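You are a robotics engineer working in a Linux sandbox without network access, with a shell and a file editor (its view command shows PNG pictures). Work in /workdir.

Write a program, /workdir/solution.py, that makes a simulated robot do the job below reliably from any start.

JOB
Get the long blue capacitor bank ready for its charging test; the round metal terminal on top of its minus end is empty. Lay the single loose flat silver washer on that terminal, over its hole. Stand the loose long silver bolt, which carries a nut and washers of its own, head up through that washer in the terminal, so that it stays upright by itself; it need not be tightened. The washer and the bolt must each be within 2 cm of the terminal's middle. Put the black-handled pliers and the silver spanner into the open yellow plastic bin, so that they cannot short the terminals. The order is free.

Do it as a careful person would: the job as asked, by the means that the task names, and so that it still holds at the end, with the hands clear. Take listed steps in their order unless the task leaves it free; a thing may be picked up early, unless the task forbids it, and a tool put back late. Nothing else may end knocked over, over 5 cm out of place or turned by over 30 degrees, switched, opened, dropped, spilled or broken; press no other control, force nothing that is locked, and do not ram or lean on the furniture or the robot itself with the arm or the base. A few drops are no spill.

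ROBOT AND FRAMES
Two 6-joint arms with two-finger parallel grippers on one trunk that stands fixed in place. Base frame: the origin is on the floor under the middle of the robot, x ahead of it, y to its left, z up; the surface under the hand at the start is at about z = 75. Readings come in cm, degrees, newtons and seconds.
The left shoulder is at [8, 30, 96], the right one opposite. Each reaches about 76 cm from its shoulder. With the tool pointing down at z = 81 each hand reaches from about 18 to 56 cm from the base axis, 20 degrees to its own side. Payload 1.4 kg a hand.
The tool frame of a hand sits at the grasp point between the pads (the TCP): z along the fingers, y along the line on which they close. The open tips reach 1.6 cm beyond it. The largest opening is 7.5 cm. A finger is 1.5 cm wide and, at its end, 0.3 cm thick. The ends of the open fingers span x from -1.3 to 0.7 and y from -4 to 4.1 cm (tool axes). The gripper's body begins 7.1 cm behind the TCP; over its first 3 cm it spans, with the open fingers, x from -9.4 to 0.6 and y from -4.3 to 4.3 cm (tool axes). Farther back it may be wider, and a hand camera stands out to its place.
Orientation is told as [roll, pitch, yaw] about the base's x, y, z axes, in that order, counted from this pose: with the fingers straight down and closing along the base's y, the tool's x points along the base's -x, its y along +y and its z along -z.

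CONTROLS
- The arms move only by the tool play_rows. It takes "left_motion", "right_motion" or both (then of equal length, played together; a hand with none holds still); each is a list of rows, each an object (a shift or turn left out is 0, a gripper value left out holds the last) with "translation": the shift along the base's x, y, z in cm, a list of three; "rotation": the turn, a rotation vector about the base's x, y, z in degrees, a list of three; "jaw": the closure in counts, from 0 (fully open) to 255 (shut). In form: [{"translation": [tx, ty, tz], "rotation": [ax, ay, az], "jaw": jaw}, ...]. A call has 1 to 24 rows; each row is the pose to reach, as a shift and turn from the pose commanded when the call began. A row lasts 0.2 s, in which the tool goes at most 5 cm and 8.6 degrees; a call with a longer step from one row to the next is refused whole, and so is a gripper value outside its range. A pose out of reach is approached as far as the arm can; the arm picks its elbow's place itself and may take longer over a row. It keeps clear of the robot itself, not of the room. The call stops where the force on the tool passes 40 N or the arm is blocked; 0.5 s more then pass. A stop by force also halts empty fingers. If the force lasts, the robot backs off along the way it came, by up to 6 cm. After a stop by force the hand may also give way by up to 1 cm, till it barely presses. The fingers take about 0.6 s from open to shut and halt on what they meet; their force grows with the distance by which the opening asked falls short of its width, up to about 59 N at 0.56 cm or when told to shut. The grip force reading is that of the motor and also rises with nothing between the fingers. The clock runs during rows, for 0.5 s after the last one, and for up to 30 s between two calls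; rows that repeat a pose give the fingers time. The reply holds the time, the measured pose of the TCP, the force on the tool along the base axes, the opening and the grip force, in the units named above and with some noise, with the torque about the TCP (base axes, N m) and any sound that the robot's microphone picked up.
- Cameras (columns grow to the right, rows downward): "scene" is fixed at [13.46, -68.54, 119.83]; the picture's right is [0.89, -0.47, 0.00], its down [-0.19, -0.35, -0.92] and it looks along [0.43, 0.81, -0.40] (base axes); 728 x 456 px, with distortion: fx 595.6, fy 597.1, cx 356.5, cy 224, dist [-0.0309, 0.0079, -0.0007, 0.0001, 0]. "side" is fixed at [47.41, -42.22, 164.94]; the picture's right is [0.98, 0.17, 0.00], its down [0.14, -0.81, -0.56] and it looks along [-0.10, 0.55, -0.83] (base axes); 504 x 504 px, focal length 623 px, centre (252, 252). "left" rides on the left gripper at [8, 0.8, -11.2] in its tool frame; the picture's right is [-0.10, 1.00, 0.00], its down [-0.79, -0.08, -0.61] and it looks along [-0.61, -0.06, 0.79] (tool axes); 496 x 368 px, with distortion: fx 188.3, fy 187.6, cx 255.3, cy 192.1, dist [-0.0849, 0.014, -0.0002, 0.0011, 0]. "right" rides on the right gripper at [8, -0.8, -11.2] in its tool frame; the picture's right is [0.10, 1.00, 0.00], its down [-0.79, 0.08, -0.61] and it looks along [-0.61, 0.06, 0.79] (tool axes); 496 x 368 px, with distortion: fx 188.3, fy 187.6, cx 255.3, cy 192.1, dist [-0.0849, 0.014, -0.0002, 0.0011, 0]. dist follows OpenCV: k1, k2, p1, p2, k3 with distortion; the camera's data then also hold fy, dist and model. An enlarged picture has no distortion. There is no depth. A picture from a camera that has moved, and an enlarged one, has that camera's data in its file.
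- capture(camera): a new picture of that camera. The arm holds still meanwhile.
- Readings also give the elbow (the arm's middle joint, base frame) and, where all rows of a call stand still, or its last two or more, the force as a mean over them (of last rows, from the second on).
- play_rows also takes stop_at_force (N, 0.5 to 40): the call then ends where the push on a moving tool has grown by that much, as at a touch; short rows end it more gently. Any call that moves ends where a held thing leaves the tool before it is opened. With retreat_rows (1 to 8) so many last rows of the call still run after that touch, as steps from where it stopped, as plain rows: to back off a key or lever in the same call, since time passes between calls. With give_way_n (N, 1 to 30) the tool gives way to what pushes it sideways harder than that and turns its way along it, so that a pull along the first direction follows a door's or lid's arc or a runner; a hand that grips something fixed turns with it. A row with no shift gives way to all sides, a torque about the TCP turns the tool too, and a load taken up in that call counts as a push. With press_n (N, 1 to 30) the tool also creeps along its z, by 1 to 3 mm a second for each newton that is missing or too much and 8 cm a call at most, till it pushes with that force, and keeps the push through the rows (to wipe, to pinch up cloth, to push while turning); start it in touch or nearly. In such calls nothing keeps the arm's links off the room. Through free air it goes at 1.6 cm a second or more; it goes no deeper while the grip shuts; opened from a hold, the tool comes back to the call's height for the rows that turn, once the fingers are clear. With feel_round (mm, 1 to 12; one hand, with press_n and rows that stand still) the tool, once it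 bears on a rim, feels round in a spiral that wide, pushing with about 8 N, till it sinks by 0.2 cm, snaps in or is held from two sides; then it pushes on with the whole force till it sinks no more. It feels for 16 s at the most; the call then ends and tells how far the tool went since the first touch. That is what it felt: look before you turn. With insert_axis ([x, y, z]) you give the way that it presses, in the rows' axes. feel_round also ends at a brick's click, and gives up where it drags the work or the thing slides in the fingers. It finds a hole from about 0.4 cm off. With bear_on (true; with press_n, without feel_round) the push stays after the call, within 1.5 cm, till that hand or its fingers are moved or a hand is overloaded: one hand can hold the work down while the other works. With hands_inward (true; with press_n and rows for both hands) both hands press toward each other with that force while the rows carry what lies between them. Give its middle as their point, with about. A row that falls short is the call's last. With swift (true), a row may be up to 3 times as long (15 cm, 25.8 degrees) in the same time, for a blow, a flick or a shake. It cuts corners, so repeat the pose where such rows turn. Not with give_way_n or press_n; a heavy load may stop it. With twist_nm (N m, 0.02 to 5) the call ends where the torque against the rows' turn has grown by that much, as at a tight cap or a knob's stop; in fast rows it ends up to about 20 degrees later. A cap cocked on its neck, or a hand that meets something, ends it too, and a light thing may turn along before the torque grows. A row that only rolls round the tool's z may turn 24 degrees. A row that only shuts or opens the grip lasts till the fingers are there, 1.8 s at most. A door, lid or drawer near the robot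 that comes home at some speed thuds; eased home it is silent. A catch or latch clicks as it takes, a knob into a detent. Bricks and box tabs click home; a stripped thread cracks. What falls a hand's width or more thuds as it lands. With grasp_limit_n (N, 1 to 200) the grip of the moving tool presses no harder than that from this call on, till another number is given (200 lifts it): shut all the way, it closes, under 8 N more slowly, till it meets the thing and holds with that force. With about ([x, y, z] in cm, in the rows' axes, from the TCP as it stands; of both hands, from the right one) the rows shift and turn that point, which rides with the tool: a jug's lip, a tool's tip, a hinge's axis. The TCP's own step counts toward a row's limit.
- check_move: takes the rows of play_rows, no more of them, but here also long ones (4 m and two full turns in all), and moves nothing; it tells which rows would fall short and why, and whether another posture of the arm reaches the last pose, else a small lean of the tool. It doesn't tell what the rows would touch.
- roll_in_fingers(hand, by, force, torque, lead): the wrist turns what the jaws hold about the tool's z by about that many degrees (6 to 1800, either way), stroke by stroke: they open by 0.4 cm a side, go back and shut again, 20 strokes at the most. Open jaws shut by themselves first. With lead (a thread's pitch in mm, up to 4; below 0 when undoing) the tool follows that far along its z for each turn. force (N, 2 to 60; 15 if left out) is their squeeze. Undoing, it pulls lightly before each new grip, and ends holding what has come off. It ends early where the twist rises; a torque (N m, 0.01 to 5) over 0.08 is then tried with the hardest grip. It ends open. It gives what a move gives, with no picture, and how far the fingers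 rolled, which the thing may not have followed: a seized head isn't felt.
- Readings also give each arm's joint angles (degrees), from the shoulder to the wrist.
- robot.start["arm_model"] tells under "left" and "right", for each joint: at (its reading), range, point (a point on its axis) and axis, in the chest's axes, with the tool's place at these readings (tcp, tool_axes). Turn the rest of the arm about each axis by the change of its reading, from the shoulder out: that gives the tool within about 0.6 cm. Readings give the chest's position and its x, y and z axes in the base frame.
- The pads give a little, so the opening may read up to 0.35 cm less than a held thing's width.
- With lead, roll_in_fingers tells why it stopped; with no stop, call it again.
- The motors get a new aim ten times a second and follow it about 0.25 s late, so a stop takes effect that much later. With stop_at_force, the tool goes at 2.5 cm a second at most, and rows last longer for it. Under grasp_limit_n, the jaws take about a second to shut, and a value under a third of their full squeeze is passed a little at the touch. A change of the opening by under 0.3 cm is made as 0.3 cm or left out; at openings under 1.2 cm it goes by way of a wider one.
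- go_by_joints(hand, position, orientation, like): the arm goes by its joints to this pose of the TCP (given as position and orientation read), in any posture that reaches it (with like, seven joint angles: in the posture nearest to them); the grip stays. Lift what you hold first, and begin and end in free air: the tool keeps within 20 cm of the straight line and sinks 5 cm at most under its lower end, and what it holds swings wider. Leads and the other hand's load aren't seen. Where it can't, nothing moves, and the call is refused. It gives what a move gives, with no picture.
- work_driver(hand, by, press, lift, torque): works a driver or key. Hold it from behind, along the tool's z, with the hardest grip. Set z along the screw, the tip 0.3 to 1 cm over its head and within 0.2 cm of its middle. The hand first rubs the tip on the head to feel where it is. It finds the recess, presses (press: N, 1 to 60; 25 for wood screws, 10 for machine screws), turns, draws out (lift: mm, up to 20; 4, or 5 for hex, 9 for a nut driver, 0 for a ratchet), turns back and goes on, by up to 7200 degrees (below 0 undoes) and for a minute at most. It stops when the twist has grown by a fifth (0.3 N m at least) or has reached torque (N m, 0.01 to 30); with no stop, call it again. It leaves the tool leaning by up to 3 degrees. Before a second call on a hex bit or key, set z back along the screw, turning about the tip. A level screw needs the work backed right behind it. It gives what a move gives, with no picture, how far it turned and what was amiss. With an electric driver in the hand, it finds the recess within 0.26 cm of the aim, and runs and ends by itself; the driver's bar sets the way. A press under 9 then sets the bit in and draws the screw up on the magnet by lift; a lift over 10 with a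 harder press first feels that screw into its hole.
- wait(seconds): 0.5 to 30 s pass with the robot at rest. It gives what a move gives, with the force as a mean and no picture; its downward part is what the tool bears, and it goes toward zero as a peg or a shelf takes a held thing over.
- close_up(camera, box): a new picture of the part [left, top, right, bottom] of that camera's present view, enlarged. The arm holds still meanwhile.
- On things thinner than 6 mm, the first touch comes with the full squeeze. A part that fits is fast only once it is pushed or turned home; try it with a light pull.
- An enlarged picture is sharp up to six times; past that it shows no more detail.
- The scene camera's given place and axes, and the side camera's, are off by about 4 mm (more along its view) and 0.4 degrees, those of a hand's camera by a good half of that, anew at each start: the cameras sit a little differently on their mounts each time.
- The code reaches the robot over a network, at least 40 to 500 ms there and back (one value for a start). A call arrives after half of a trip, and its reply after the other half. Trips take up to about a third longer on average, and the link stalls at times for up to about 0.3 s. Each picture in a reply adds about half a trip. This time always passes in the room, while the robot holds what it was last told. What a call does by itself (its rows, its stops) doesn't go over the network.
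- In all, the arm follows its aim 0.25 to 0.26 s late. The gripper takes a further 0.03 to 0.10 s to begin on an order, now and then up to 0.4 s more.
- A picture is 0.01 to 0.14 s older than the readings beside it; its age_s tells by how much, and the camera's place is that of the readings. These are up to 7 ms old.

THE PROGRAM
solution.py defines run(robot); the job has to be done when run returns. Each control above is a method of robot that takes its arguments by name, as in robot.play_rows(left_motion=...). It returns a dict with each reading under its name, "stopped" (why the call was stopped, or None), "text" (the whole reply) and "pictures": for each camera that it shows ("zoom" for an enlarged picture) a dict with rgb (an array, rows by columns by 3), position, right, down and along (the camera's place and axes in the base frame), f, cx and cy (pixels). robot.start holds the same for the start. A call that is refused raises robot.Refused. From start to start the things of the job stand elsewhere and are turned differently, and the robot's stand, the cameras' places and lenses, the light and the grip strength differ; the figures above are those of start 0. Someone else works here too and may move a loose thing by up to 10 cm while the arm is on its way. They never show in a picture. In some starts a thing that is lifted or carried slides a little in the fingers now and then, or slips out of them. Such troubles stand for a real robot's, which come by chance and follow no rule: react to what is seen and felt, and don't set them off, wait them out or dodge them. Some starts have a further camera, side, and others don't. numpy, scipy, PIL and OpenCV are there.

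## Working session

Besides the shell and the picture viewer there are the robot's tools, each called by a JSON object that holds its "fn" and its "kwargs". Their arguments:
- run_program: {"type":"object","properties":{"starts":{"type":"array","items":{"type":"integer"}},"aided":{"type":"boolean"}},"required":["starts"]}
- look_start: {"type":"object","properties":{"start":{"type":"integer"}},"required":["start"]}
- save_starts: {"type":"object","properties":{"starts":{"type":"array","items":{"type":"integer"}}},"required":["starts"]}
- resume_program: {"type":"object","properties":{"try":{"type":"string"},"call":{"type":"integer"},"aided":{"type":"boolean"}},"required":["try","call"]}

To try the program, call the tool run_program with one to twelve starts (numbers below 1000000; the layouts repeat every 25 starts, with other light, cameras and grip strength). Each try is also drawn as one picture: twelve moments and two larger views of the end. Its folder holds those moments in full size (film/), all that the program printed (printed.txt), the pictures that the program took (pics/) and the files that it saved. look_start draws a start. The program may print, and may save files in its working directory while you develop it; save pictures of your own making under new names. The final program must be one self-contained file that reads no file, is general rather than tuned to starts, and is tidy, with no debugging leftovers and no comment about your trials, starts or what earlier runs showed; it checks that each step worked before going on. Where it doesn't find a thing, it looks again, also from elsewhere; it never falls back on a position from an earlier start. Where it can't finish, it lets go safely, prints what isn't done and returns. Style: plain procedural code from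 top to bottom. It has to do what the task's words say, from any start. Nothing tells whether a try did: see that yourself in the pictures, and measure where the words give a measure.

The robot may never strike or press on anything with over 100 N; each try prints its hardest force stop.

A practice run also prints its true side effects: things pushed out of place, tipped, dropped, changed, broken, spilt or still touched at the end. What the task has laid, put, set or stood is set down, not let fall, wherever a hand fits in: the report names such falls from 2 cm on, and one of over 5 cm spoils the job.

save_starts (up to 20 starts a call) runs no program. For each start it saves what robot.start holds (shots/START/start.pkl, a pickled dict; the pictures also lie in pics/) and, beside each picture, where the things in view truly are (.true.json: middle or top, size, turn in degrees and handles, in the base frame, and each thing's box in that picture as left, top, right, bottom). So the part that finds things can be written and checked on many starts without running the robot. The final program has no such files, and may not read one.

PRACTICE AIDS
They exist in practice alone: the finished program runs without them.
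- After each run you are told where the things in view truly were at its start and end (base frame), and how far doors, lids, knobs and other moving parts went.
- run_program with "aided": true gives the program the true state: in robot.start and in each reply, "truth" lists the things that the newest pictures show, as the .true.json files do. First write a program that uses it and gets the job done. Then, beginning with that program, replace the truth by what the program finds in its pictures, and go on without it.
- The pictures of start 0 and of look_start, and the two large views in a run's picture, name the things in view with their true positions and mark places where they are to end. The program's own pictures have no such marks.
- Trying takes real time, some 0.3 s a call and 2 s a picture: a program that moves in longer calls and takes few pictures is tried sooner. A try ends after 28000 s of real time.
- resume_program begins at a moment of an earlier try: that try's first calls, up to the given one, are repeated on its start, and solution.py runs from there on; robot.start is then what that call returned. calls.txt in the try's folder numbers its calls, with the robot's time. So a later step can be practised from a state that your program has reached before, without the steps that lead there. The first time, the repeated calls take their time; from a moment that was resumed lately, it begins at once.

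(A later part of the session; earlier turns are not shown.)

View /workdir/pics/m.png

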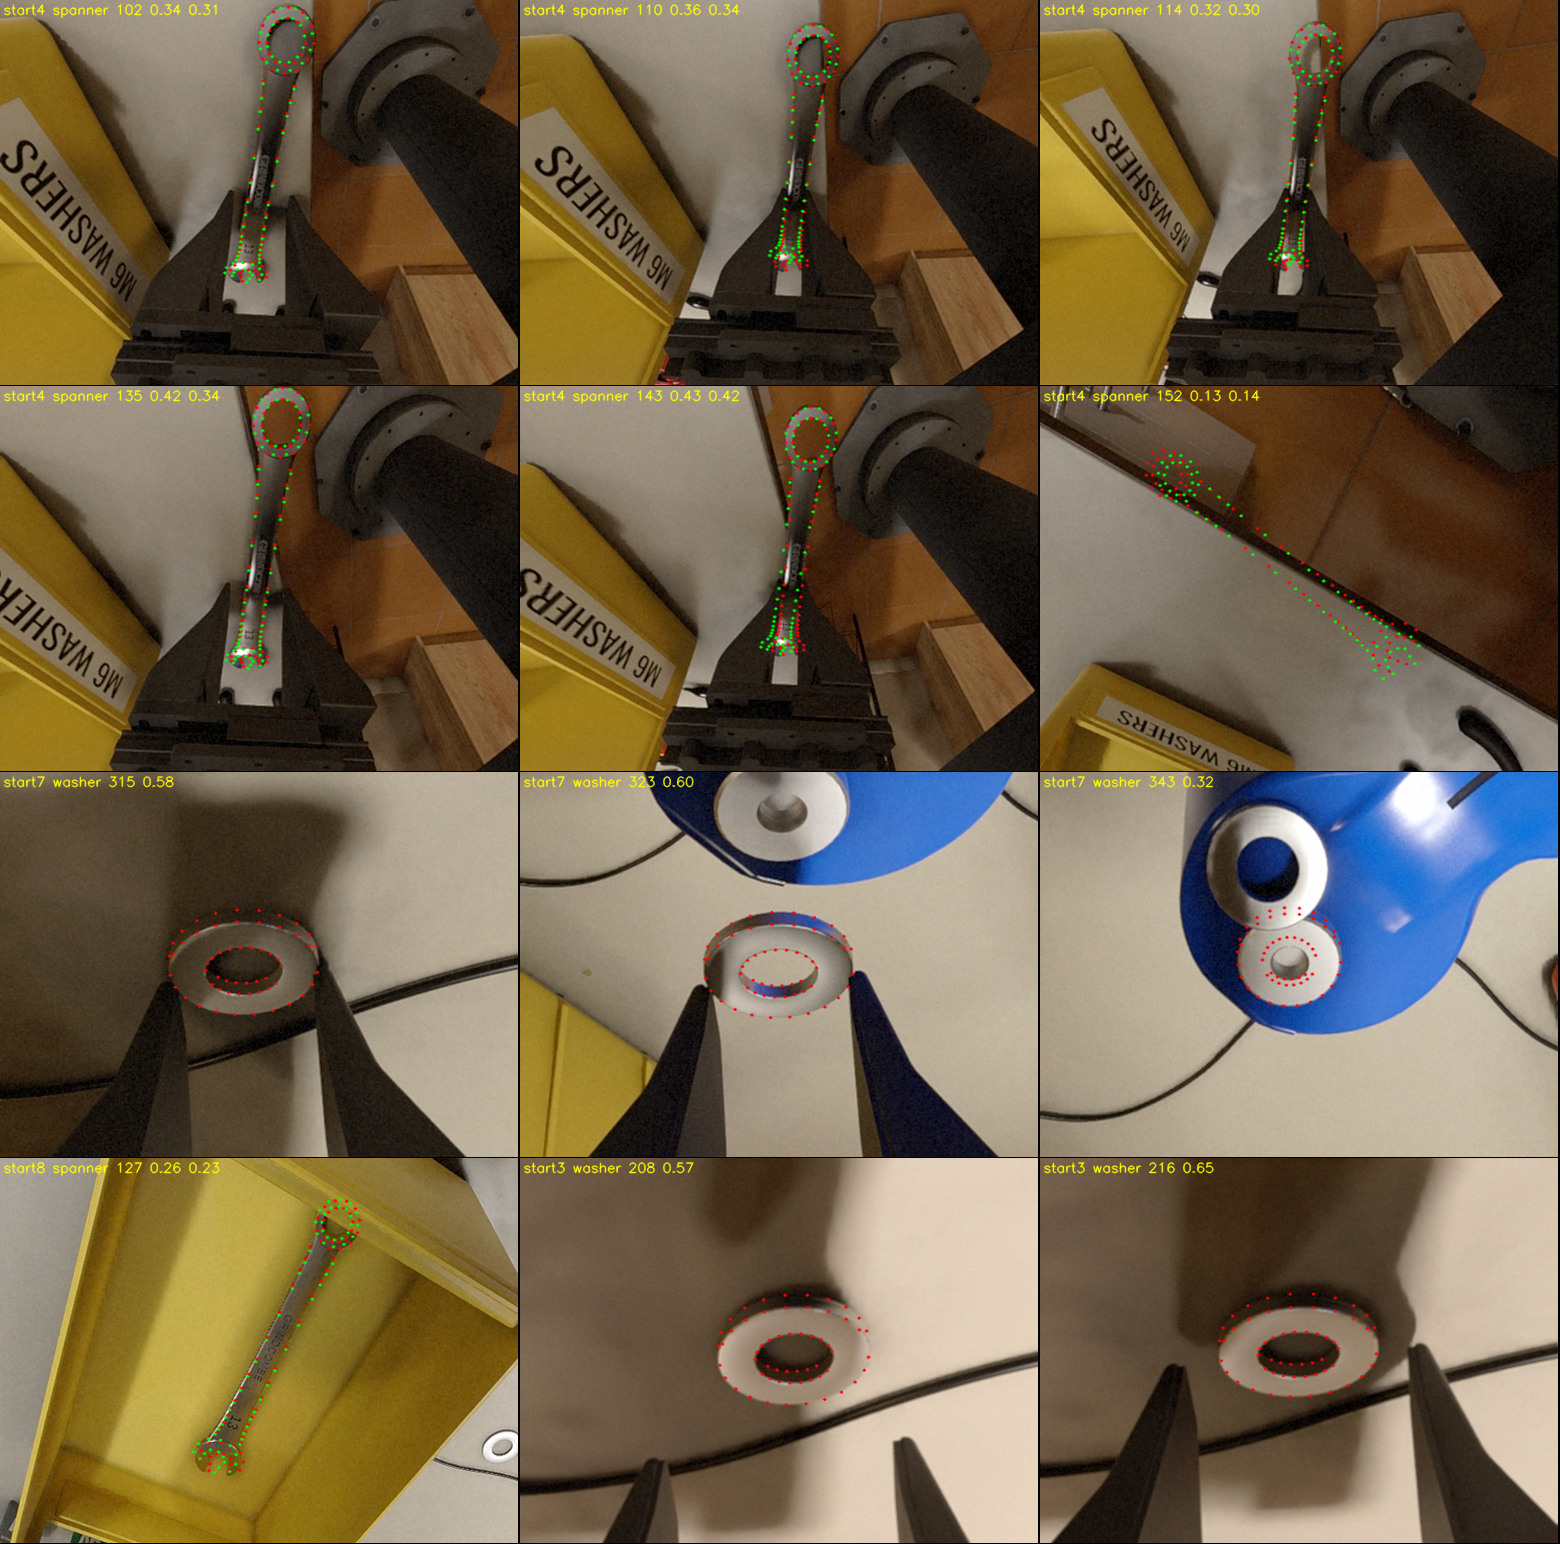

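```bash
cd /workdir; wc -l src/*.py; cat src/a_head.py src/b_arm.py src/c_cam.py
```

```text
  114 src/a_head.py
  215 src/b_arm.py
  187 src/c_cam.py
   88 src/d_fit.py
   92 src/e_things.py
   86 src/f_find.py
  137 src/g_plan.py
   54 src/h_room.py
  111 src/i_see.py
  218 src/j_steps.py
 1302 total
"""Washer and bolt onto the bank's empty terminal; pliers and spanner into the bin.

Lengths are in cm and angles in degrees. A pose is a pair (position, rotation matrix), or a
pair of arrays of them. Poses are true ones, in the base frame, unless they are called "read".
"""
from contextlib import suppress
from types import SimpleNamespace

import cv2
import numpy as np
from scipy.optimize import least_squares
from scipy.spatial.transform import Rotation

UP = np.array([0.0, 0.0, 1.0])
TOOL_DOWN = np.diag([-1.0, 1.0, -1.0])
JOINTS = [0, 1, 3, 4, 5, 6]                                 # the third reading is a dummy
JOINT_LAG = np.array([0.17, 0.6, 0.35, 0.4, 0.3, 0.3])      # how far friction holds a joint back
FULL_OPENING = 7.5
TIP = np.array([0.48, 0.0, 1.6])                            # the fingertips' corner toward the camera, tool frame
BENCH = 75.0
CRUISE = 101.0                                              # at this height a hand and its load clear everything
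WASHER_HEIGHT = 0.25
TERMINAL = np.array([16.8, 0.0, 14.3])                      # from the middle of the bank's foot
THREAD_PITCH = 0.125


class Failed(Exception):
    """A step could not be done."""


class NoWay(Failed):
    """No pose was found for something; nothing has moved."""


class Slipped(Failed):
    """A thing is not, or no longer, in the fingers."""


# ---------------------------------------------------------------- geometry

def turn(vector):
    return cv2.Rodrigues(np.radians(np.asarray(vector, float)))[0]


def turn_vector(rotation):
    return Rotation.from_matrix(rotation).as_rotvec(degrees=True)


def stacked(*parts):
    return np.stack(np.broadcast_arrays(*parts), axis=-1).astype(float)


def swung(yaw, pitch=0.0, roll=0.0):
    return Rotation.from_euler("ZYX", stacked(yaw, -pitch, roll), degrees=True).as_matrix()


def attitude(yaw, pitch=0.0, roll=0.0):
    """Tool rotation; with pitch the fingers lean from straight down toward the heading yaw."""
    return swung(yaw, pitch, roll) @ TOOL_DOWN


def heading(yaw):
    return np.array([np.cos(np.radians(yaw)), np.sin(np.radians(yaw)), 0.0])


def bearing(vector):
    return np.degrees(np.arctan2(vector[1], vector[0]))


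def unit(vector):
    return vector / np.linalg.norm(vector, axis=-1, keepdims=True)


def nearest_rotation(columns):
    u, _, v = np.linalg.svd(np.array(columns, float).T)
    return u @ v


def compose(outer, inner):
    return outer[0] + (outer[1] @ inner[0][..., None])[..., 0], outer[1] @ inner[1]


def invert(pose):
    back = pose[1].swapaxes(-1, -2)
    return -(back @ pose[0][..., None])[..., 0], back


def placed(pose, points):
    return pose[0][..., None, :] + np.asarray(points, float) @ pose[1].swapaxes(-1, -2)


def by_tip(point, rotation):
    """The tool pose that has the fingertips at a point."""
    return point - rotation @ TIP, rotation


def lifted(pose, rise):
    return pose[0] + rise * UP, pose[1]


def turned(pose, centre, angle):
    """The pose turned about the plumb line through a centre."""
    rotation = swung(angle)
    return centre + (pose[0] - centre) @ rotation.T, rotation @ pose[1]


def between(start, end, step, swing):
    """Poses from start (left out) to end on a straight line."""
    shift, vector = end[0] - start[0], turn_vector(end[1] @ start[1].T)
    count = int(max(np.linalg.norm(shift) / step, np.linalg.norm(vector) / swing)) + 1
    return [(start[0] + shift * k / count, turn(vector * k / count) @ start[1])
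            for k in range(1, count + 1)]


# ---------------------------------------------------------------- arms

def make_hand(robot, name):
    start = robot.start
    model = start["arm_model"][name]
    chest, axes = np.array(start["chest position"]), nearest_rotation(start["chest axes"])
    hand = SimpleNamespace(
        robot=robot, name=name, side=1 if name == "left" else -1, reading=start,
        home=np.array(model["at"])[JOINTS], limits=np.array(model["range"])[JOINTS],
        pivots=np.array(model["point"])[JOINTS] @ axes.T + chest,
        axes=unit(np.array(model["axis"])[JOINTS] @ axes.T),
        tcp=axes @ model["tcp"] + chest, tool=axes @ nearest_rotation(model["tool_axes"]),
        zeros=np.zeros(6), offsets=np.zeros(6), sag=np.zeros(6), base_shift=np.zeros(3),
        mount_shift=np.zeros(3), mount_turn=np.eye(3), load=None)
    wrist = hand.pivots[5] + hand.axes[5] * ((hand.pivots[4] - hand.pivots[5]) @ hand.axes[5])
    hand.wrist = hand.tool.T @ (wrist - hand.tcp)
    hand.links = np.linalg.norm(np.diff([*hand.pivots[1:4], wrist], axis=0), axis=1)
    hand.zeros = hand.home - inverse(hand, (hand.tcp, hand.tool))
    hand.limits[2, 0] = hand.zeros[2] + 12                  # short of a straight elbow
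    hand.aim = position, rotation = read_pose(hand)
    picture = start["pictures"][name]
    hand.lens = {key: picture[key] for key in ("f", "fy", "cx", "cy", "dist")}
    hand.frame = picture["rgb"].shape[1::-1]
    hand.camera = (rotation.T @ (picture["position"] - position), rotation.T @ picture_axes(picture))
    return hand


def read_pose(hand):
    angles = hand.reading[hand.name + "_orientation"]
    return (np.array(hand.reading[hand.name + "_position"], float),
            Rotation.from_euler("xyz", angles, degrees=True).as_matrix() @ TOOL_DOWN)


def read_joints(hand):
    return np.array(hand.reading[hand.name + "_joint angles"])[JOINTS]


def opening(hand):
    return hand.reading[hand.name + "_width"]


def forward(hand, joints):
    """Tool pose, and each joint's pivot and axis, at these joint angles."""
    rotation, shift, pivots, axes = np.eye(3), np.zeros(3), [], []
    for pivot, axis, angle in zip(hand.pivots, hand.axes, joints - hand.home):
        pivots.append(rotation @ pivot + shift)
        axes.append(rotation @ axis)
        rotation = rotation @ turn(axis * angle)
        shift = pivots[-1] - rotation @ pivot
    return rotation @ hand.tcp + shift, rotation @ hand.tool, np.array(pivots), np.array(axes)


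def inverse(hand, pose):
    """Joint angles for a pose, whatever their limits."""
    position, rotation = pose
    upper, fore, short = hand.links
    x, y, z = np.moveaxis(position + rotation @ hand.wrist - hand.pivots[0], -1, 0)
    swing = np.arctan2(y, x)
    outward, across = ((rotation[..., :2, :] * stacked(np.cos(angle), np.sin(angle))[..., None]).sum(-2)
                       for angle in (swing, swing + np.pi / 2))
    lean = np.arctan2(outward[..., 2], -rotation[..., 2, 2])
    shoulder = hand.pivots[1] - hand.pivots[0]
    out = np.hypot(x, y) - np.hypot(*shoulder[:2]) - short * np.sin(lean)
    up = z - shoulder[2] + short * np.cos(lean)
    bend = np.arccos(np.clip((out ** 2 + up ** 2 - upper ** 2 - fore ** 2) / (2 * upper * fore), -1, 1))
    lift = np.arctan2(out, up) - np.arctan2(fore * np.sin(bend), upper + fore * np.cos(bend))
    return hand.zeros + np.degrees(stacked(
        -hand.side * swing, lift, bend, -lean - lift - bend,
        hand.side * np.arcsin(across[..., 2]), -hand.side * np.arctan2(across[..., 0], across[..., 1])))


def pose_error(hand, joints):
    """Shift and turn from the read pose of the tool to its true pose at these joint readings."""
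    position, rotation, pivots, axes = forward(hand, joints)
    hand_weight = position + rotation @ [-4.4, 0, -14]
    load = np.cross(hand_weight - pivots, axes)[:, 2] / 40
    true_position, true_rotation = forward(hand, joints + hand.offsets + hand.sag * load)[:2]
    return true_position + hand.base_shift - position, true_rotation @ rotation.T


def to_true(hand, pose, joints):
    shift, rotation = pose_error(hand, joints)
    return pose[0] + shift, rotation @ pose[1]


def rough_joints(hand, pose):
    """The joint readings, within a degree, at which the tool truly has a pose."""
    return inverse(hand, (pose[0] - hand.base_shift, pose[1])) - hand.offsets


def to_read(hand, pose):
    """The read pose at which the tool truly has this pose."""
    joints = rough_joints(hand, pose)
    for _ in range(2):
        shift, rotation = pose_error(hand, joints)
        read = (pose[0] - shift, rotation.T @ pose[1])
        joints = inverse(hand, read)
    return read


def reach_margin(hand, pose):
    """Degrees left to the nearest joint limit at a pose; negative where it is out of reach.

    The last degrees of a straightening elbow add little reach, so they count for less.
    """
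    joints = rough_joints(hand, pose)
    return np.minimum((joints - hand.limits[:, 0]) / [1, 1, 3, 1, 1, 1], hand.limits[:, 1] - joints).min(-1)


def raised(hand, pose, rise):
    """The pose higher up, leaned away from the shoulder as far as wrist and elbow need it there."""
    position = pose[0] + rise * UP
    across = unit(np.cross(position - hand.pivots[0], UP))
    lean = np.zeros_like(across[..., :1])
    for step in (16, 16, 8, 4, 2, 1, 0.5, 0):
        rotation = Rotation.from_rotvec(across * (lean + step), degrees=True).as_matrix() @ pose[1]
        joints = rough_joints(hand, (position, rotation))
        short = (joints[..., 3:4] > hand.limits[3, 1] - 5) | (joints[..., 2:3] < hand.limits[2, 0] + 8)
        lean += step * short
    return position, rotation


def tool_pose(hand):
    return to_true(hand, read_pose(hand), read_joints(hand))


def aimed_pose(hand):
    return to_true(hand, hand.aim, inverse(hand, hand.aim))


def play(hand, poses, jaw=None, **options):
    """Sends read poses as rows."""
    for first in range(0, len(poses), 24):
        rows = [{"translation": (position - hand.aim[0]).tolist(),
                 "rotation": turn_vector(rotation @ hand.aim[1].T).tolist(),
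                 **({} if jaw is None else {"jaw": jaw})}
                for position, rotation in poses[first:first + 24]]
        try:
            hand.reading = hand.robot.play_rows(**{hand.name + "_motion": rows}, **options)
        except hand.robot.Refused as reason:
            raise Failed(f"a move of the {hand.name} arm was refused: {reason}")
        if hand.reading["stopped"] or "out of reach" in hand.reading["text"]:
            hand.aim = read_pose(hand)
            trouble = Slipped if hand.load and opening(hand) < hand.load.width[0] else Failed
            raise trouble(f"the {hand.name} arm stopped: {hand.reading['stopped'] or 'out of reach'}")
        hand.aim = poses[first + len(rows) - 1]


def move(hand, *waypoints, step=3.0):
    """Goes on straight lines through true poses. In slow moves each joint is led by as much as it lags."""
    poses = [hand.aim]
    for waypoint in waypoints:
        if reach_margin(hand, waypoint) < -1:
            raise NoWay(f"a pose is out of the {hand.name} arm's reach")
        poses += between(poses[-1], to_read(hand, waypoint), step, min(7.0, 4 * step))
    rows = poses[1:]
    if step <= 1:
        joints = np.array([inverse(hand, pose) for pose in poses])
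        leads = JOINT_LAG * np.clip(np.diff(joints, axis=0) / (0.07 * step), -1, 1)
        rows = [forward(hand, angles)[:2] for angles in joints[1:] + leads]
        rows += rows[-1:]
    play(hand, rows + poses[-1:])


def climb(hand, pose, height):
    """Poses from this one straight up to a height."""
    rise = max(height - pose[0][2], 0)
    return [pose] + [raised(hand, pose, part) for part in np.linspace(0, rise, int(np.ceil(rise / 2.5)) + 1)[1:]]


def travel(hand, goal, height=CRUISE, step=3.0):
    """Goes up to a height, across by the joints, and down to the goal."""
    up, down = climb(hand, aimed_pose(hand), height), climb(hand, goal, height)[::-1]
    across = [forward(hand, joints)[:2] for joints in np.linspace(inverse(hand, up[-1]), inverse(hand, down[0]), 6)]
    across = [raised(hand, pose, max(height - pose[0][2], 0)) for pose in across[1:-1]]
    move(hand, *up[1:], *across, *down, step=step)


def come_to_rest(hand):
    for _ in range(8):
        before = read_pose(hand)[0]
        hand.reading = hand.robot.wait(seconds=0.5)
        if np.linalg.norm(read_pose(hand)[0] - before) < 0.04:
            return


def settle(hand, pose, point=TIP, tolerance=(0.06, 0.12), tries=6):
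    """Goes to a pose and nudges the joints past their friction till a point of the tool is in its place.

    The tolerances are sideways and in height. Returns what is left of the way.
    """
    move(hand, pose, step=1.0)
    read, push, before = hand.aim, JOINT_LAG, None
    goal = inverse(hand, read)
    for attempt in range(tries + 1):
        position, rotation = read_pose(hand)
        left = read[0] + read[1] @ point - position - rotation @ point
        if attempt == tries or (np.hypot(*left[:2]) < tolerance[0] and abs(left[2]) < tolerance[1]):
            return left
        behind = goal - inverse(hand, (position, rotation))
        if attempt:
            stuck = (behind * before > 0) & (np.abs(behind) > 0.08)
            push = np.clip(push * np.where(stuck, 1.2, 0.85), 0.6 * JOINT_LAG, 2 * JOINT_LAG)
        before = behind
        beyond = forward(hand, goal + np.sign(behind) * push * (np.abs(behind) > 0.08))[:2]
        play(hand, between(read, beyond, 1.0, 3.0) + [beyond, read])


def set_jaw(hand, width, force=200):
    """Opens or shuts the fingers to a width, pressing no harder than the force."""
    jaw = int(round(255 * (1 - width / FULL_OPENING)))
    play(hand, [hand.aim] * 4, jaw=jaw, grasp_limit_n=force)
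    return opening(hand)


# ---------------------------------------------------------------- cameras

def picture_axes(picture):
    return nearest_rotation([picture["right"], picture["down"], picture["along"]])


def make_view(picture):
    return SimpleNamespace(
        rgb=picture["rgb"], position=np.array(picture["position"], float), axes=picture_axes(picture),
        focal=np.array([picture["f"], picture.get("fy", picture["f"])]),
        centre=np.array([picture["cx"], picture["cy"]]) - 0.5, dist=np.array(picture.get("dist", np.zeros(5))),
        hand=None)


def camera_pose(hand, tool):
    mount = TIP + hand.mount_turn @ (hand.camera[0] + hand.mount_shift - TIP)
    return tool[0] + tool[1] @ mount, tool[1] @ hand.mount_turn @ hand.camera[1]


def place_view(view):
    """Gives a hand camera's view the true poses of the tool and of the camera."""
    view.tool = to_true(view.hand, view.read, view.joints)
    view.position, view.axes = camera_pose(view.hand, view.tool)


def hand_view(hand, picture):
    view = make_view(picture)
    rotation = view.axes @ hand.camera[1].T
    view.hand, view.joints, view.opening = hand, read_joints(hand), opening(hand)
    view.read = (view.position - rotation @ hand.camera[0], rotation)
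    place_view(view)
    return view


def look(hand, target=None, radius=0.0):
    """A picture from the hand's camera: the whole view, or enlarged to a radius round a target."""
    come_to_rest(hand)
    if target is None:
        return hand_view(hand, hand.robot.capture(camera=hand.name)["pictures"][hand.name])
    position, axes = camera_pose(hand, tool_pose(hand))
    whole = SimpleNamespace(
        position=position, axes=axes, focal=np.array([hand.lens["f"], hand.lens["fy"]]),
        centre=np.array([hand.lens["cx"], hand.lens["cy"]]), dist=np.array(hand.lens["dist"]))
    frame = np.array(hand.frame, float)
    height = hand.lens["f"] * radius / np.linalg.norm(target - whole.position)
    half = frame / frame[1] * np.clip(height, frame[1] / 12, frame[1] / 2.05)
    middle = np.clip(project(whole, target), half, frame - half)
    box = [int(round(edge)) for edge in (*(middle - half), *(middle + half))]
    return hand_view(hand, hand.robot.close_up(camera=hand.name, box=box)["pictures"]["zoom"])


def project(view, points):
    """Pixels of points; those behind the camera or far outside its view land far off the picture."""
    local = (points - view.position) @ view.axes
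    plane = local[..., :2] / np.maximum(local[..., 2:], 1e-3)
    if view.dist.any():
        k1, k2, p1, p2 = view.dist[:4]
        plane = np.clip(plane, -3, 3)
        x, y = plane[..., 0], plane[..., 1]
        r2 = x * x + y * y
        gain = 1 + k1 * r2 + k2 * r2 * r2
        plane = np.stack([x * gain + 2 * p1 * x * y + p2 * (r2 + 2 * x * x),
                          y * gain + 2 * p2 * x * y + p1 * (r2 + 2 * y * y)], axis=-1)
    return np.clip(plane * view.focal + view.centre, -9999, 9999)


def sight_lines(view, pixels):
    """Directions of pixels in the camera's own axes, scaled to a depth of one."""
    plane = (np.asarray(pixels, float).reshape(-1, 1, 2) - view.centre) / view.focal
    plane = cv2.undistortPointsIter(plane, np.eye(3), view.dist, None, None, (3, 30, 1e-9))
    return np.c_[plane.reshape(-1, 2), np.ones(len(plane))]


def at_height(view, pixels, height):
    lines = sight_lines(view, pixels) @ view.axes.T
    return view.position + lines * (height - view.position[2]) / lines[:, 2:]


# ---------------------------------------------------------------- calibration

# Finger sections in the tool frame: z, x of the edge away from the camera, thickness.
FINGER = np.array([[1.6, -0.62, 0.3], [0.2, -1.8, 0.55], [-1.8, -3.6, 1.2], [-3.7, -5.8, 1.9], [-5.5, -9.2, 2.6]])


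def own_hand_mask(view):
    """255 where a hand camera sees the room, 0 where it sees its own gripper."""
    mask = np.full(view.rgb.shape[:2], 255, np.uint8)
    if view.hand is None:
        return mask
    parts = [[(x, y, z) for x in (-9.4, 0.6) for y in (-6.0, 6.0) for z in (-6.3, -10.5)],
             [(x, y, z) for x in (-7.5, -1.0) for y in (-3.5, 3.5) for z in (-10.0, -17.0)]]
    for side in (-1, 1):
        corners = [[(x, side * (view.opening / 2 + y), z) for x in (back, TIP[0] + 0.04) for y in (-0.04, thick + 0.05)]
                   for z, back, thick in FINGER + [0.04, 0, 0]]
        parts += [upper + lower for upper, lower in zip(corners, corners[1:])]
    for part in parts:
        pixels = project(view, view.tool[0] + np.array(part) @ view.tool[1].T)
        cv2.fillConvexPoly(mask, cv2.convexHull(np.int32(pixels)), 0)
    return cv2.erode(mask, np.ones((5, 5), np.uint8))


def feature_matches(views):
    """Rows of: both views' numbers, both sight lines, and the match's uncertainty in pixels."""
    sift, features, rows = cv2.SIFT_create(contrastThreshold=0.02, enable_precise_upscale=True), [], []
    for view in views:
        grey = (255 * (cv2.cvtColor(view.rgb, cv2.COLOR_RGB2GRAY) / 255) ** 0.6).astype(np.uint8)
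        points, words = sift.detectAndCompute(grey, own_hand_mask(view))
        features.append((sight_lines(view, [point.pt for point in points]),
                         np.sqrt(words / words.sum(1, keepdims=True)), np.array([point.size for point in points])))
    for i, (lines_i, words_i, sizes_i) in enumerate(features):
        for j, (lines_j, words_j, sizes_j) in enumerate(features[:i]):
            likeness = words_i @ words_j.T
            best, ranked = likeness.argmax(1), np.sort(likeness, axis=1)
            clear = 1 - ranked[:, -1] < 0.5 * (1 - ranked[:, -2])
            a = np.flatnonzero(clear & (likeness.argmax(0)[best] == np.arange(len(best))))
            if len(a) >= 12:
                b = best[a]
                rows.append(np.c_[[i] * len(a), [j] * len(a), lines_i[a], lines_j[b],
                                  0.3 + 0.025 * (sizes_i[a] + sizes_j[b])])
    return np.vstack(rows) if rows else np.zeros((0, 9))


def calibrate(hands, views):
    """Finds the joint offsets, sag and camera mounts with which the views' sight lines meet."""
    matches = feature_matches(views)
    first, second = matches[:, 0].astype(int), matches[:, 1].astype(int)

    def apply(values):
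        for hand, own in zip(hands, values.reshape(len(hands), -1)):
            hand.offsets = own[:6] * [0.5, 0.7, 0.8, 3, 3, 3]
            hand.sag = np.r_[0, [0.42, 0.78, 2.3, 1.6] + own[6:10] * [0.15, 0.3, 0.5, 0.4], 0]
            hand.mount_turn = turn(0.2 * own[10:13])
            hand.base_shift = np.zeros(3)
            hand.base_shift = 0.25 * own[13:16] - pose_error(hand, hand.home)[0]
        for view in views:
            place_view(view)

    def misses(values):
        apply(values)
        positions, axes = np.array([view.position for view in views]), np.array([view.axes for view in views])
        a = np.einsum("nij,nj->ni", axes[first], matches[:, 2:5])
        b = np.einsum("nij,nj->ni", axes[second], matches[:, 5:8])
        base = positions[second] - positions[first]
        across_a, across_b = np.cross(base, a), np.cross(base, b)
        spread = np.sqrt((across_a ** 2).sum(1) + (across_b ** 2).sum(1))
        return (across_a * b).sum(1) / spread * views[0].focal[0] / matches[:, 8]

    def residuals(values, scale):
        miss = misses(values)
        return np.r_[np.sign(miss) * scale * np.sqrt(np.log1p((miss / scale) ** 2)) / 2, values]

    values = np.zeros(16 * len(hands))
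    for scale, tolerance in ((10, 1e-2), (3, 1e-3), (1, 1e-5)):
        values = least_squares(residuals, values, args=(scale,), ftol=tolerance).x
    met = np.abs(misses(values)) < 1.5
    owner = np.array([hands.index(view.hand) for view in views])
    return [int((met & (owner[first] == k) & (owner[second] == k)).sum()) for k in range(len(hands))]


# Survey poses of the left hand (x, y, z, yaw, pitch, roll); the right hand's are mirrored.
SURVEY = [(30, 30, 100, 0, 0, 0), (30, 19, 100, -10, 0, 0), (27, 7, 100, -25, 3, 0), (32, 12, 100, -55, 8, 0),
          (37, 19, 101, -30, 14, 10), (44, 18, 99, -15, 36, 0), (43, 7, 102, -15, 26, -8), (37, 9, 100, 18, 15, 0),
          (32, 14, 100, 45, 8, 0), (26, 22, 98, 12, 14, 0)]


def survey(hand, rise):
    """Pictures of the bench from many sides. On the way, measures where the camera sits on the hand."""
    side, views, tips = hand.side, [], []
    for number, (x, y, z, yaw, pitch, roll) in enumerate(SURVEY):
        pose = np.array([x, side * y, z], float), attitude(side * yaw, pitch, side * roll)
        move(hand, raised(hand, pose, rise), step=4.0)
        views.append(look(hand))
        if number in (2, 5, 6):
            tips.append(look(hand, views[-1].tool[0], 4.0))
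    shift, share = fit_outline(tips, fingertip_outline, np.zeros(3), [0.25] * 3, masked=False)
    if share < 0.4:
        raise Failed(f"the {hand.name} camera does not show the fingertips")
    hand.mount_shift = hand.mount_shift + shift
    park(hand)
    return views


def park(hand):
    travel(hand, (np.array([28.0, hand.side * 32, CRUISE]), attitude(0, 10)), step=4.0)
    set_jaw(hand, FULL_OPENING)
```

```bash
cd /workdir; cat src/d_fit.py src/e_things.py src/f_find.py
```

```text
# ---------------------------------------------------------------- outlines

def edge_field(rgb, blur=1.2):
    """For each pixel, how clear an edge is there, as a vector at twice the angle of its normal."""
    shade = cv2.GaussianBlur(np.sqrt(rgb.astype(np.float32) + 4), (0, 0), blur)
    dx, dy = cv2.Sobel(shade, cv2.CV_32F, 1, 0), cv2.Sobel(shade, cv2.CV_32F, 0, 1)
    field = np.dstack([(dx * dx - dy * dy).sum(2), 2 * (dx * dy).sum(2)])
    strength = np.sqrt(np.linalg.norm(field, axis=2)) + 1e-4
    ridge = cv2.morphologyEx(strength, cv2.MORPH_TOPHAT, np.ones((9, 9), np.uint8)) + 1e-4
    peak = cv2.dilate(ridge, np.ones((5, 5), np.uint8))
    grain = max(np.percentile(strength, 40), 0.15)
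    return field * ((ridge / strength) ** 2 / (peak * np.hypot(peak, 8 * grain)))[..., None]


def strokes(*lines):
    """The short strokes, as pairs of points, that make up some lines of points."""
    return np.concatenate([np.stack([line[:-1], line[1:]], axis=1) for line in lines])


def polyline(corners, counts):
    corners = np.array(corners, float)
    return np.vstack([np.linspace(a, b, count, endpoint=False)
                      for a, b, count in zip(corners, corners[1:], np.resize(counts, len(corners) - 1))] + [corners[-1:]])


def arc(view, centre, axis, radius, start=-180, end=180):
    """Part of a circle; its angles count from the side that faces the camera."""
    across = unit(np.cross(axis, view.position - centre))
    angles = np.radians(np.linspace(start, end, (end - start) // 8 + 1))[:, None]
    return centre + radius * (np.cos(angles) * np.cross(across, axis) + np.sin(angles) * across)


def flanks(view, start, end, radius, count):
    """The two lines that bound a rod in a view."""
    across = radius * unit(np.cross(end - start, view.position - start))
    return [np.linspace(start, end, count) + side * across for side in (-1, 1)]


def outline_pixels(view, outline):
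    """Middles of an outline's strokes in a view, and their normals in the form of an edge field.

    Strokes that look very short there count for less.
    """
    ends = project(view, outline)
    x, y = (ends[:, 1] - ends[:, 0] + 1e-6).T
    weights = np.minimum(np.hypot(x, y), 8)
    return ends.mean(1), np.c_[y * y - x * x, -2 * x * y] * (weights / weights.mean() / (x * x + y * y))[:, None]


def sample(field, pixels):
    return cv2.remap(field, np.float32(pixels), None, cv2.INTER_LINEAR)


def fit_outline(views, outline, start, spread, masked=True):
    """Searches round the start for the values with which outline(values, view) lies on the views' edges.

    Returns them, and the share of the visible outline that finds an edge.
    """
    random = np.random.default_rng(0)
    masks = [np.float32(own_hand_mask(view) > 0 if masked else np.ones(view.rgb.shape[:2])) for view in views]
    fields = [edge_field(view.rgb) * mask[..., None] for view, mask in zip(views, masks)]
    start, steps = np.array(start, float), np.diag(np.array(spread, float))
    crowd, leader = random.normal(size=(12000, len(start))), np.zeros(len(start))
    for blur in (3.0, 2.5, 2.0, 1.5, 1.0, 0.7, 0.4, 0.2):
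        scores, stiffness = -0.001 * (crowd ** 2).sum(1), 4 * np.eye(len(start))
        for view, field in zip(views, fields):
            values = start + leader @ steps
            pixels, normals = outline_pixels(view, outline(values, view))
            slopes = np.array([project(view, outline(values + step / 10, view)).mean(1) - pixels for step in steps]) * 10
            soft = cv2.GaussianBlur(field, (0, 0), blur) * np.hypot(1, blur / 1.2) if blur > 0.8 else field
            found = sample(soft, pixels + np.tensordot(crowd - leader, slopes, 1))
            scores += found.reshape(len(crowd), -1) @ normals.ravel() / len(pixels) / len(views)
            angles = np.arctan2(normals[:, 1], normals[:, 0]) / 2
            across = slopes[..., 0] * np.cos(angles) + slopes[..., 1] * np.sin(angles)
            stiffness += across @ across.T / len(pixels) / len(views) / blur ** 2
        best = crowd[np.argsort(-scores)[:30]]
        leader = best[0]
        crowd = np.repeat(best, 80, axis=0)
        crowd += random.multivariate_normal(0 * leader, np.linalg.inv(stiffness), len(crowd))
        crowd[::80] = best
    values, found, seen = start + np.median(best, axis=0) @ steps, 0, 0
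    for view, field, mask in zip(views, fields, masks):
        pixels, normals = outline_pixels(view, outline(values, view))
        found += (sample(field, pixels[None])[0] * normals).sum()
        seen += max(sample(mask, pixels[None])[0] @ np.hypot(*normals.T), len(pixels) / 3)
    return values, found / seen


# ---------------------------------------------------------------- things

def fingertip_outline(shift, view):
    lines = [polyline([(0.47, 0.31, 1.45), (0.48, 0.53, 0.2)], 16), polyline([(0.48, 0.12, 1.6), (0.48, 0.23, 1.6)], 6),
             polyline([(0.2, 0.01, 1.58), (-0.62, 0.01, 1.6), (-1.38, 0.0, 0.7)], 8)]
    lines = [(line + [0, view.opening / 2, 0]) * [1, side, 1] for line in lines for side in (-1, 1)]
    return view.tool[0] + (strokes(*lines) - shift) @ view.tool[1].T


# A thing's place is given by seven values: its origin, the two slopes of its upright axis, its heading
# and its state: by how much the pliers' handles are pressed together, or 1 for a spanner on its back.

def values_pose(values):
    axis = unit(np.r_[values[3:5], 1.0])
    ahead = unit(np.cross(heading(values[5] + 90), axis))
    return values[:3], np.c_[ahead, np.cross(axis, ahead), axis]


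def pose_values(pose, state):
    position, rotation = pose
    return np.r_[position, rotation[:2, 2] / rotation[2, 2], bearing(rotation[:, 0]), state]


def mirrored(*lines):
    return [line * [1, side, 1] for line in lines for side in (-1, 1)]


def washer_outline(values, view):
    """The origin is the middle of its top face."""
    top, axis = values[:3], values_pose(values)[1][:, 2]
    rounded, low = top - 0.025 * axis, top - WASHER_HEIGHT * axis
    return strokes(arc(view, top, axis, 1.174, 88, 272), arc(view, rounded, axis, 1.171, -72, 72),
                   arc(view, low, axis, 1.187, -88, 88), arc(view, top, axis, 0.613, -88, 88),
                   arc(view, rounded, axis, 0.626, 112, 248), arc(view, low, axis, 0.616, 132, 228))


def terminal_outline(values, view):
    """The origin is the mouth of its hole."""
    top, axis = values[:3], values_pose(values)[1][:, 2]
    return strokes(arc(view, top, axis, 1.033, -96, 96), arc(view, top, axis, 1.04, 96, 264),
                   arc(view, top - 0.062 * axis, axis, 1.101, -96, 96),
                   arc(view, top, axis, 0.41, -88, 88), arc(view, top, axis, 0.4, 92, 268))


def seat_outline(values, view):
    """The washer, with the terminal's hole seen through it. The last two values are the way from it to the hole."""
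    mouth = values[:3] + np.r_[values[3:], -WASHER_HEIGHT]
    return np.concatenate([washer_outline(np.r_[values[:3], 0, 0, 0], view), strokes(arc(view, mouth, UP, 0.4))])


def bolt_outline(values, view):
    """The origin is its tip. The outline has its big washer, its shank, its flange and its head."""
    tip, axis = values[:3], values_pose(values)[1][:, 2]
    return strokes(arc(view, tip + 0.92 * axis, axis, 1.36, -136, 136), arc(view, tip + 0.66 * axis, axis, 1.36, -48, 48),
                   *flanks(view, tip + 2.4 * axis, tip + 4.8 * axis, 0.38, 12),
                   arc(view, tip + 6.16 * axis, axis, 0.88, -96, 96), arc(view, tip + 6.7 * axis, axis, 0.66, 120, 240))


def ring(x, z, radius, start=-180, end=180):
    return np.array([[x, 0, z] + radius * heading(angle) for angle in range(start, end + 1, 15)])


PLIERS_HALF = strokes(
    polyline([(4.85, -0.5, 0.22), (4.2, -0.82, 0.22), (3.2, -1.12, 0.23), (1.75, -1.26, 0.38), (0.6, -1.23, 0.44)], 4),
    polyline([(-0.7, 1.2, 0.25), (-1.8, 1.12, 0.35), (-2.85, 1.51, 0.07), (-3.7, 1.9, 0.03), (-5.7, 2.61, 0.08),
              (-7.7, 3.08, 0.08), (-9.2, 3.2, 0), (-10.7, 3.13, -0.08), (-11.37, 2.73, -0.2), (-11.47, 2.12, -0.1),
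              (-10.7, 1.82, -0.13), (-9.2, 1.96, 0), (-7.7, 1.85, 0.09), (-5.7, 1.39, 0), (-3.7, 0.78, -0.15),
              (-3.05, 0.6, 0), (-1.25, 0.29, 0.2)], 4), ring(0, 0.5, 1.15, 90, 180), ring(0, 0.5, 0.5, 0, 180))
SPANNER_LINES = strokes(
    *mirrored(polyline([(-6.2, 0.66, 0), (-4.5, 0.58, 0), (0, 0.6, 0), (3, 0.68, 0), (4.7, 0.72, 0), (6, 0.89, 0)], 6)),
    ring(-7.55, 0.37, 1.02), ring(-7.55, 0.37, 0.72), ring(7.42, 0.1, 1.45, 75, 300) + [0, 0.18, 0],
    polyline([(8.3, 1.12, 0.1), (6.98, 0.8, 0.1), (6.85, 0, 0.1), (7.3, -0.56, 0.1), (8.65, -0.18, 0.1)], [5, 3, 3, 5]))
BIN_LINES = strokes(*mirrored(
    polyline([(11.5, 0, 6.9), (11.5, 6, 6.9), (11.5, 6, 12.5), (11.5, 7.2, 12.5), (-11.5, 7.2, 12.5), (-11.5, 0, 12.5)],
             [8, 8, 2, 24, 8]),
    polyline([(11.2, 0, 0), (11.2, 6.9, 0), (-11.2, 6.9, 0), (-11.2, 0, 0)], [4, 12, 4])))


def pliers_outline(values, view):
    """The origin is their pivot; they head toward their jaws."""
    return placed(values_pose(values), np.concatenate(mirrored(PLIERS_HALF @ turn([0, 0, values[6] / 2]).T)))


def spanner_outline(values, view):
    """The origin is the middle of its shank; it heads toward its open end."""
    face = 1 - 2 * values[6]
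    return placed(values_pose(values), SPANNER_LINES * [1, face, face])


def bin_outline(values, view):
    """The origin is the middle of its foot; it heads toward its low front."""
    return placed(values_pose(values), BIN_LINES)


# ---------------------------------------------------------------- searching the bench

PLAN_CORNER, PLAN_SIZE = np.array([16.0, -50.0]), (58, 115)     # the part of the bench that is searched


def plan_pixels(view, height, scale):
    """Where the cells of a plan of the bench, at a height, lie in a view."""
    cells = np.moveaxis(np.mgrid[:PLAN_SIZE[0] + 1, :PLAN_SIZE[1] + 1], 0, -1) + PLAN_CORNER
    pixels = np.float32(project(view, np.dstack([cells, np.full(cells.shape[:2], height)])))
    rows, columns = np.float32(np.mgrid[:PLAN_SIZE[0] * scale, :PLAN_SIZE[1] * scale] / scale)
    return cv2.remap(pixels, columns, rows, cv2.INTER_LINEAR)


def yellow(rgb):
    red, green, blue = np.moveaxis(cv2.blur(rgb, (3, 3)) + 2.0, -1, 0)
    return (blue < 0.5 * green) & (green > 0.4 * red + 1.2 * np.minimum(blue, 0.2 * red)) & (green < 1.15 * red)


def blue(rgb):
    red, green, blue = np.moveaxis(cv2.blur(rgb, (3, 3)) + 2.0, -1, 0)
    return (blue > 1.3 * red) & (blue > 1.15 * green)


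def footprint(views, colour, size):
    """The likeliest place of an upright block of a colour and size, as (score, values)."""
    layers = [np.dstack([colour(view.rgb) * own_hand_mask(view), own_hand_mask(view)]) for view in views]
    solid = 1.0
    for level in np.linspace(1.0, size[2] - 1.0, 4):
        votes = sum(sample(layer, plan_pixels(view, BENCH + level, 2)) / 255 for view, layer in zip(views, layers))
        solid = np.minimum(solid, votes[..., 0] / (votes[..., 1] + 0.5))
    cells, places = np.moveaxis(np.mgrid[-46:47, -46:47], 0, -1) / 2, []
    for angle in range(0, 180, 2):
        outside = (np.abs(cells @ turn([0, 0, angle])[:2, :2]) - np.array(size[:2]) / 2).max(2)
        body, margin = np.clip(0.5 - 2 * outside, 0, 1), (outside > 0.5) & (outside < 3)
        scores = cv2.filter2D(solid ** 2, -1, body / body.sum() - margin / margin.sum(), borderType=cv2.BORDER_REPLICATE)
        cell = np.unravel_index(scores.argmax(), scores.shape)
        places.append((scores[cell], np.r_[np.array(cell) / 2 + PLAN_CORNER, BENCH, 0, 0, angle, 0]))
    return max(places, key=lambda place: place[0])


def plan_edges(views, height, scale):
    """The edges that the views agree on in a level plane."""
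    total, weights = 0, 0.5
    for view in views:
        pixels = plan_pixels(view, height, scale)
        weight = sample(np.float32(cv2.erode(own_hand_mask(view), None, borderValue=0) > 0), pixels)
        detail = np.abs(np.linalg.det(np.stack(np.gradient(pixels, axis=(0, 1)), axis=-1)))
        weight *= np.minimum(detail, 1.5)
        if height < BENCH + 3:
            weight *= 1 - sample(np.float32(yellow(view.rgb) | blue(view.rgb)), pixels)
        total = total + edge_field(sample(view.rgb, pixels), 0.8) * weight[..., None]
        weights = weights + weight
    return cv2.GaussianBlur(total / weights[..., None], (0, 0), 0.8)


def search(views, thing, scale=6):
    """The likeliest places of a thing in some views, best first."""
    overhead = SimpleNamespace(position=np.array([-300.0, 0.0, 1000.0]))
    fields, best, best_heading = {}, -1, 0
    for angle in thing.headings:
        lines = thing.outline(np.array([0, 0, thing.height, 0, 0, angle, 0], float), overhead)
        lines = lines[np.abs(lines[:, 0, 2] - lines[:, 1, 2]) < 0.15]
        x, y = (lines[:, 1, :2] - lines[:, 0, :2]).T
        normals = np.c_[x * x - y * y, -2 * x * y] / np.hypot(x, y)[:, None]
        levels, scores = np.round(lines[:, 0, 2] / 3), 0
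        for level in set(levels):
            own = levels == level
            if level not in fields:
                field = plan_edges(views, BENCH + lines[own, :, 2].mean(), scale)
                fields[level] = *cv2.split(field), (field ** 2).sum(2)
            half = int(np.abs(lines[own, :, :2]).max() * scale) + scale
            stencil = np.zeros((2 * half + 1, 2 * half + 1, 3), np.float32)
            cells = np.rint(np.linspace(*lines[own, :, :2].swapaxes(0, 1), 9)[1::2] * scale).astype(int) + half
            np.add.at(stencil[..., :2], (cells[..., 0], cells[..., 1]), normals[own] / 4)
            stencil[..., 2] = cv2.dilate(np.float32(stencil.any(2)), cv2.getStructuringElement(cv2.MORPH_ELLIPSE, (9, 9)))
            sums = [cv2.filter2D(fields[level][k], -1, stencil[..., k]) for k in range(3)]
            scores += (sums[0] + sums[1]) / np.sqrt(sums[2] / stencil[..., 2].sum() + 0.05 ** 2)
        scores /= np.hypot(x, y).sum()
        best_heading, best = np.where(scores > best, angle, best_heading), np.maximum(scores, best)
    peaks = np.argwhere(best == cv2.dilate(best, np.ones((2 * scale + 1,) * 2, np.uint8)))
    return [np.r_[np.array(cell) / scale + PLAN_CORNER, BENCH + thing.height, 0, 0, best_heading[cell], 0]
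            for cell in sorted(map(tuple, peaks), key=lambda cell: -best[cell])[:5]]
```

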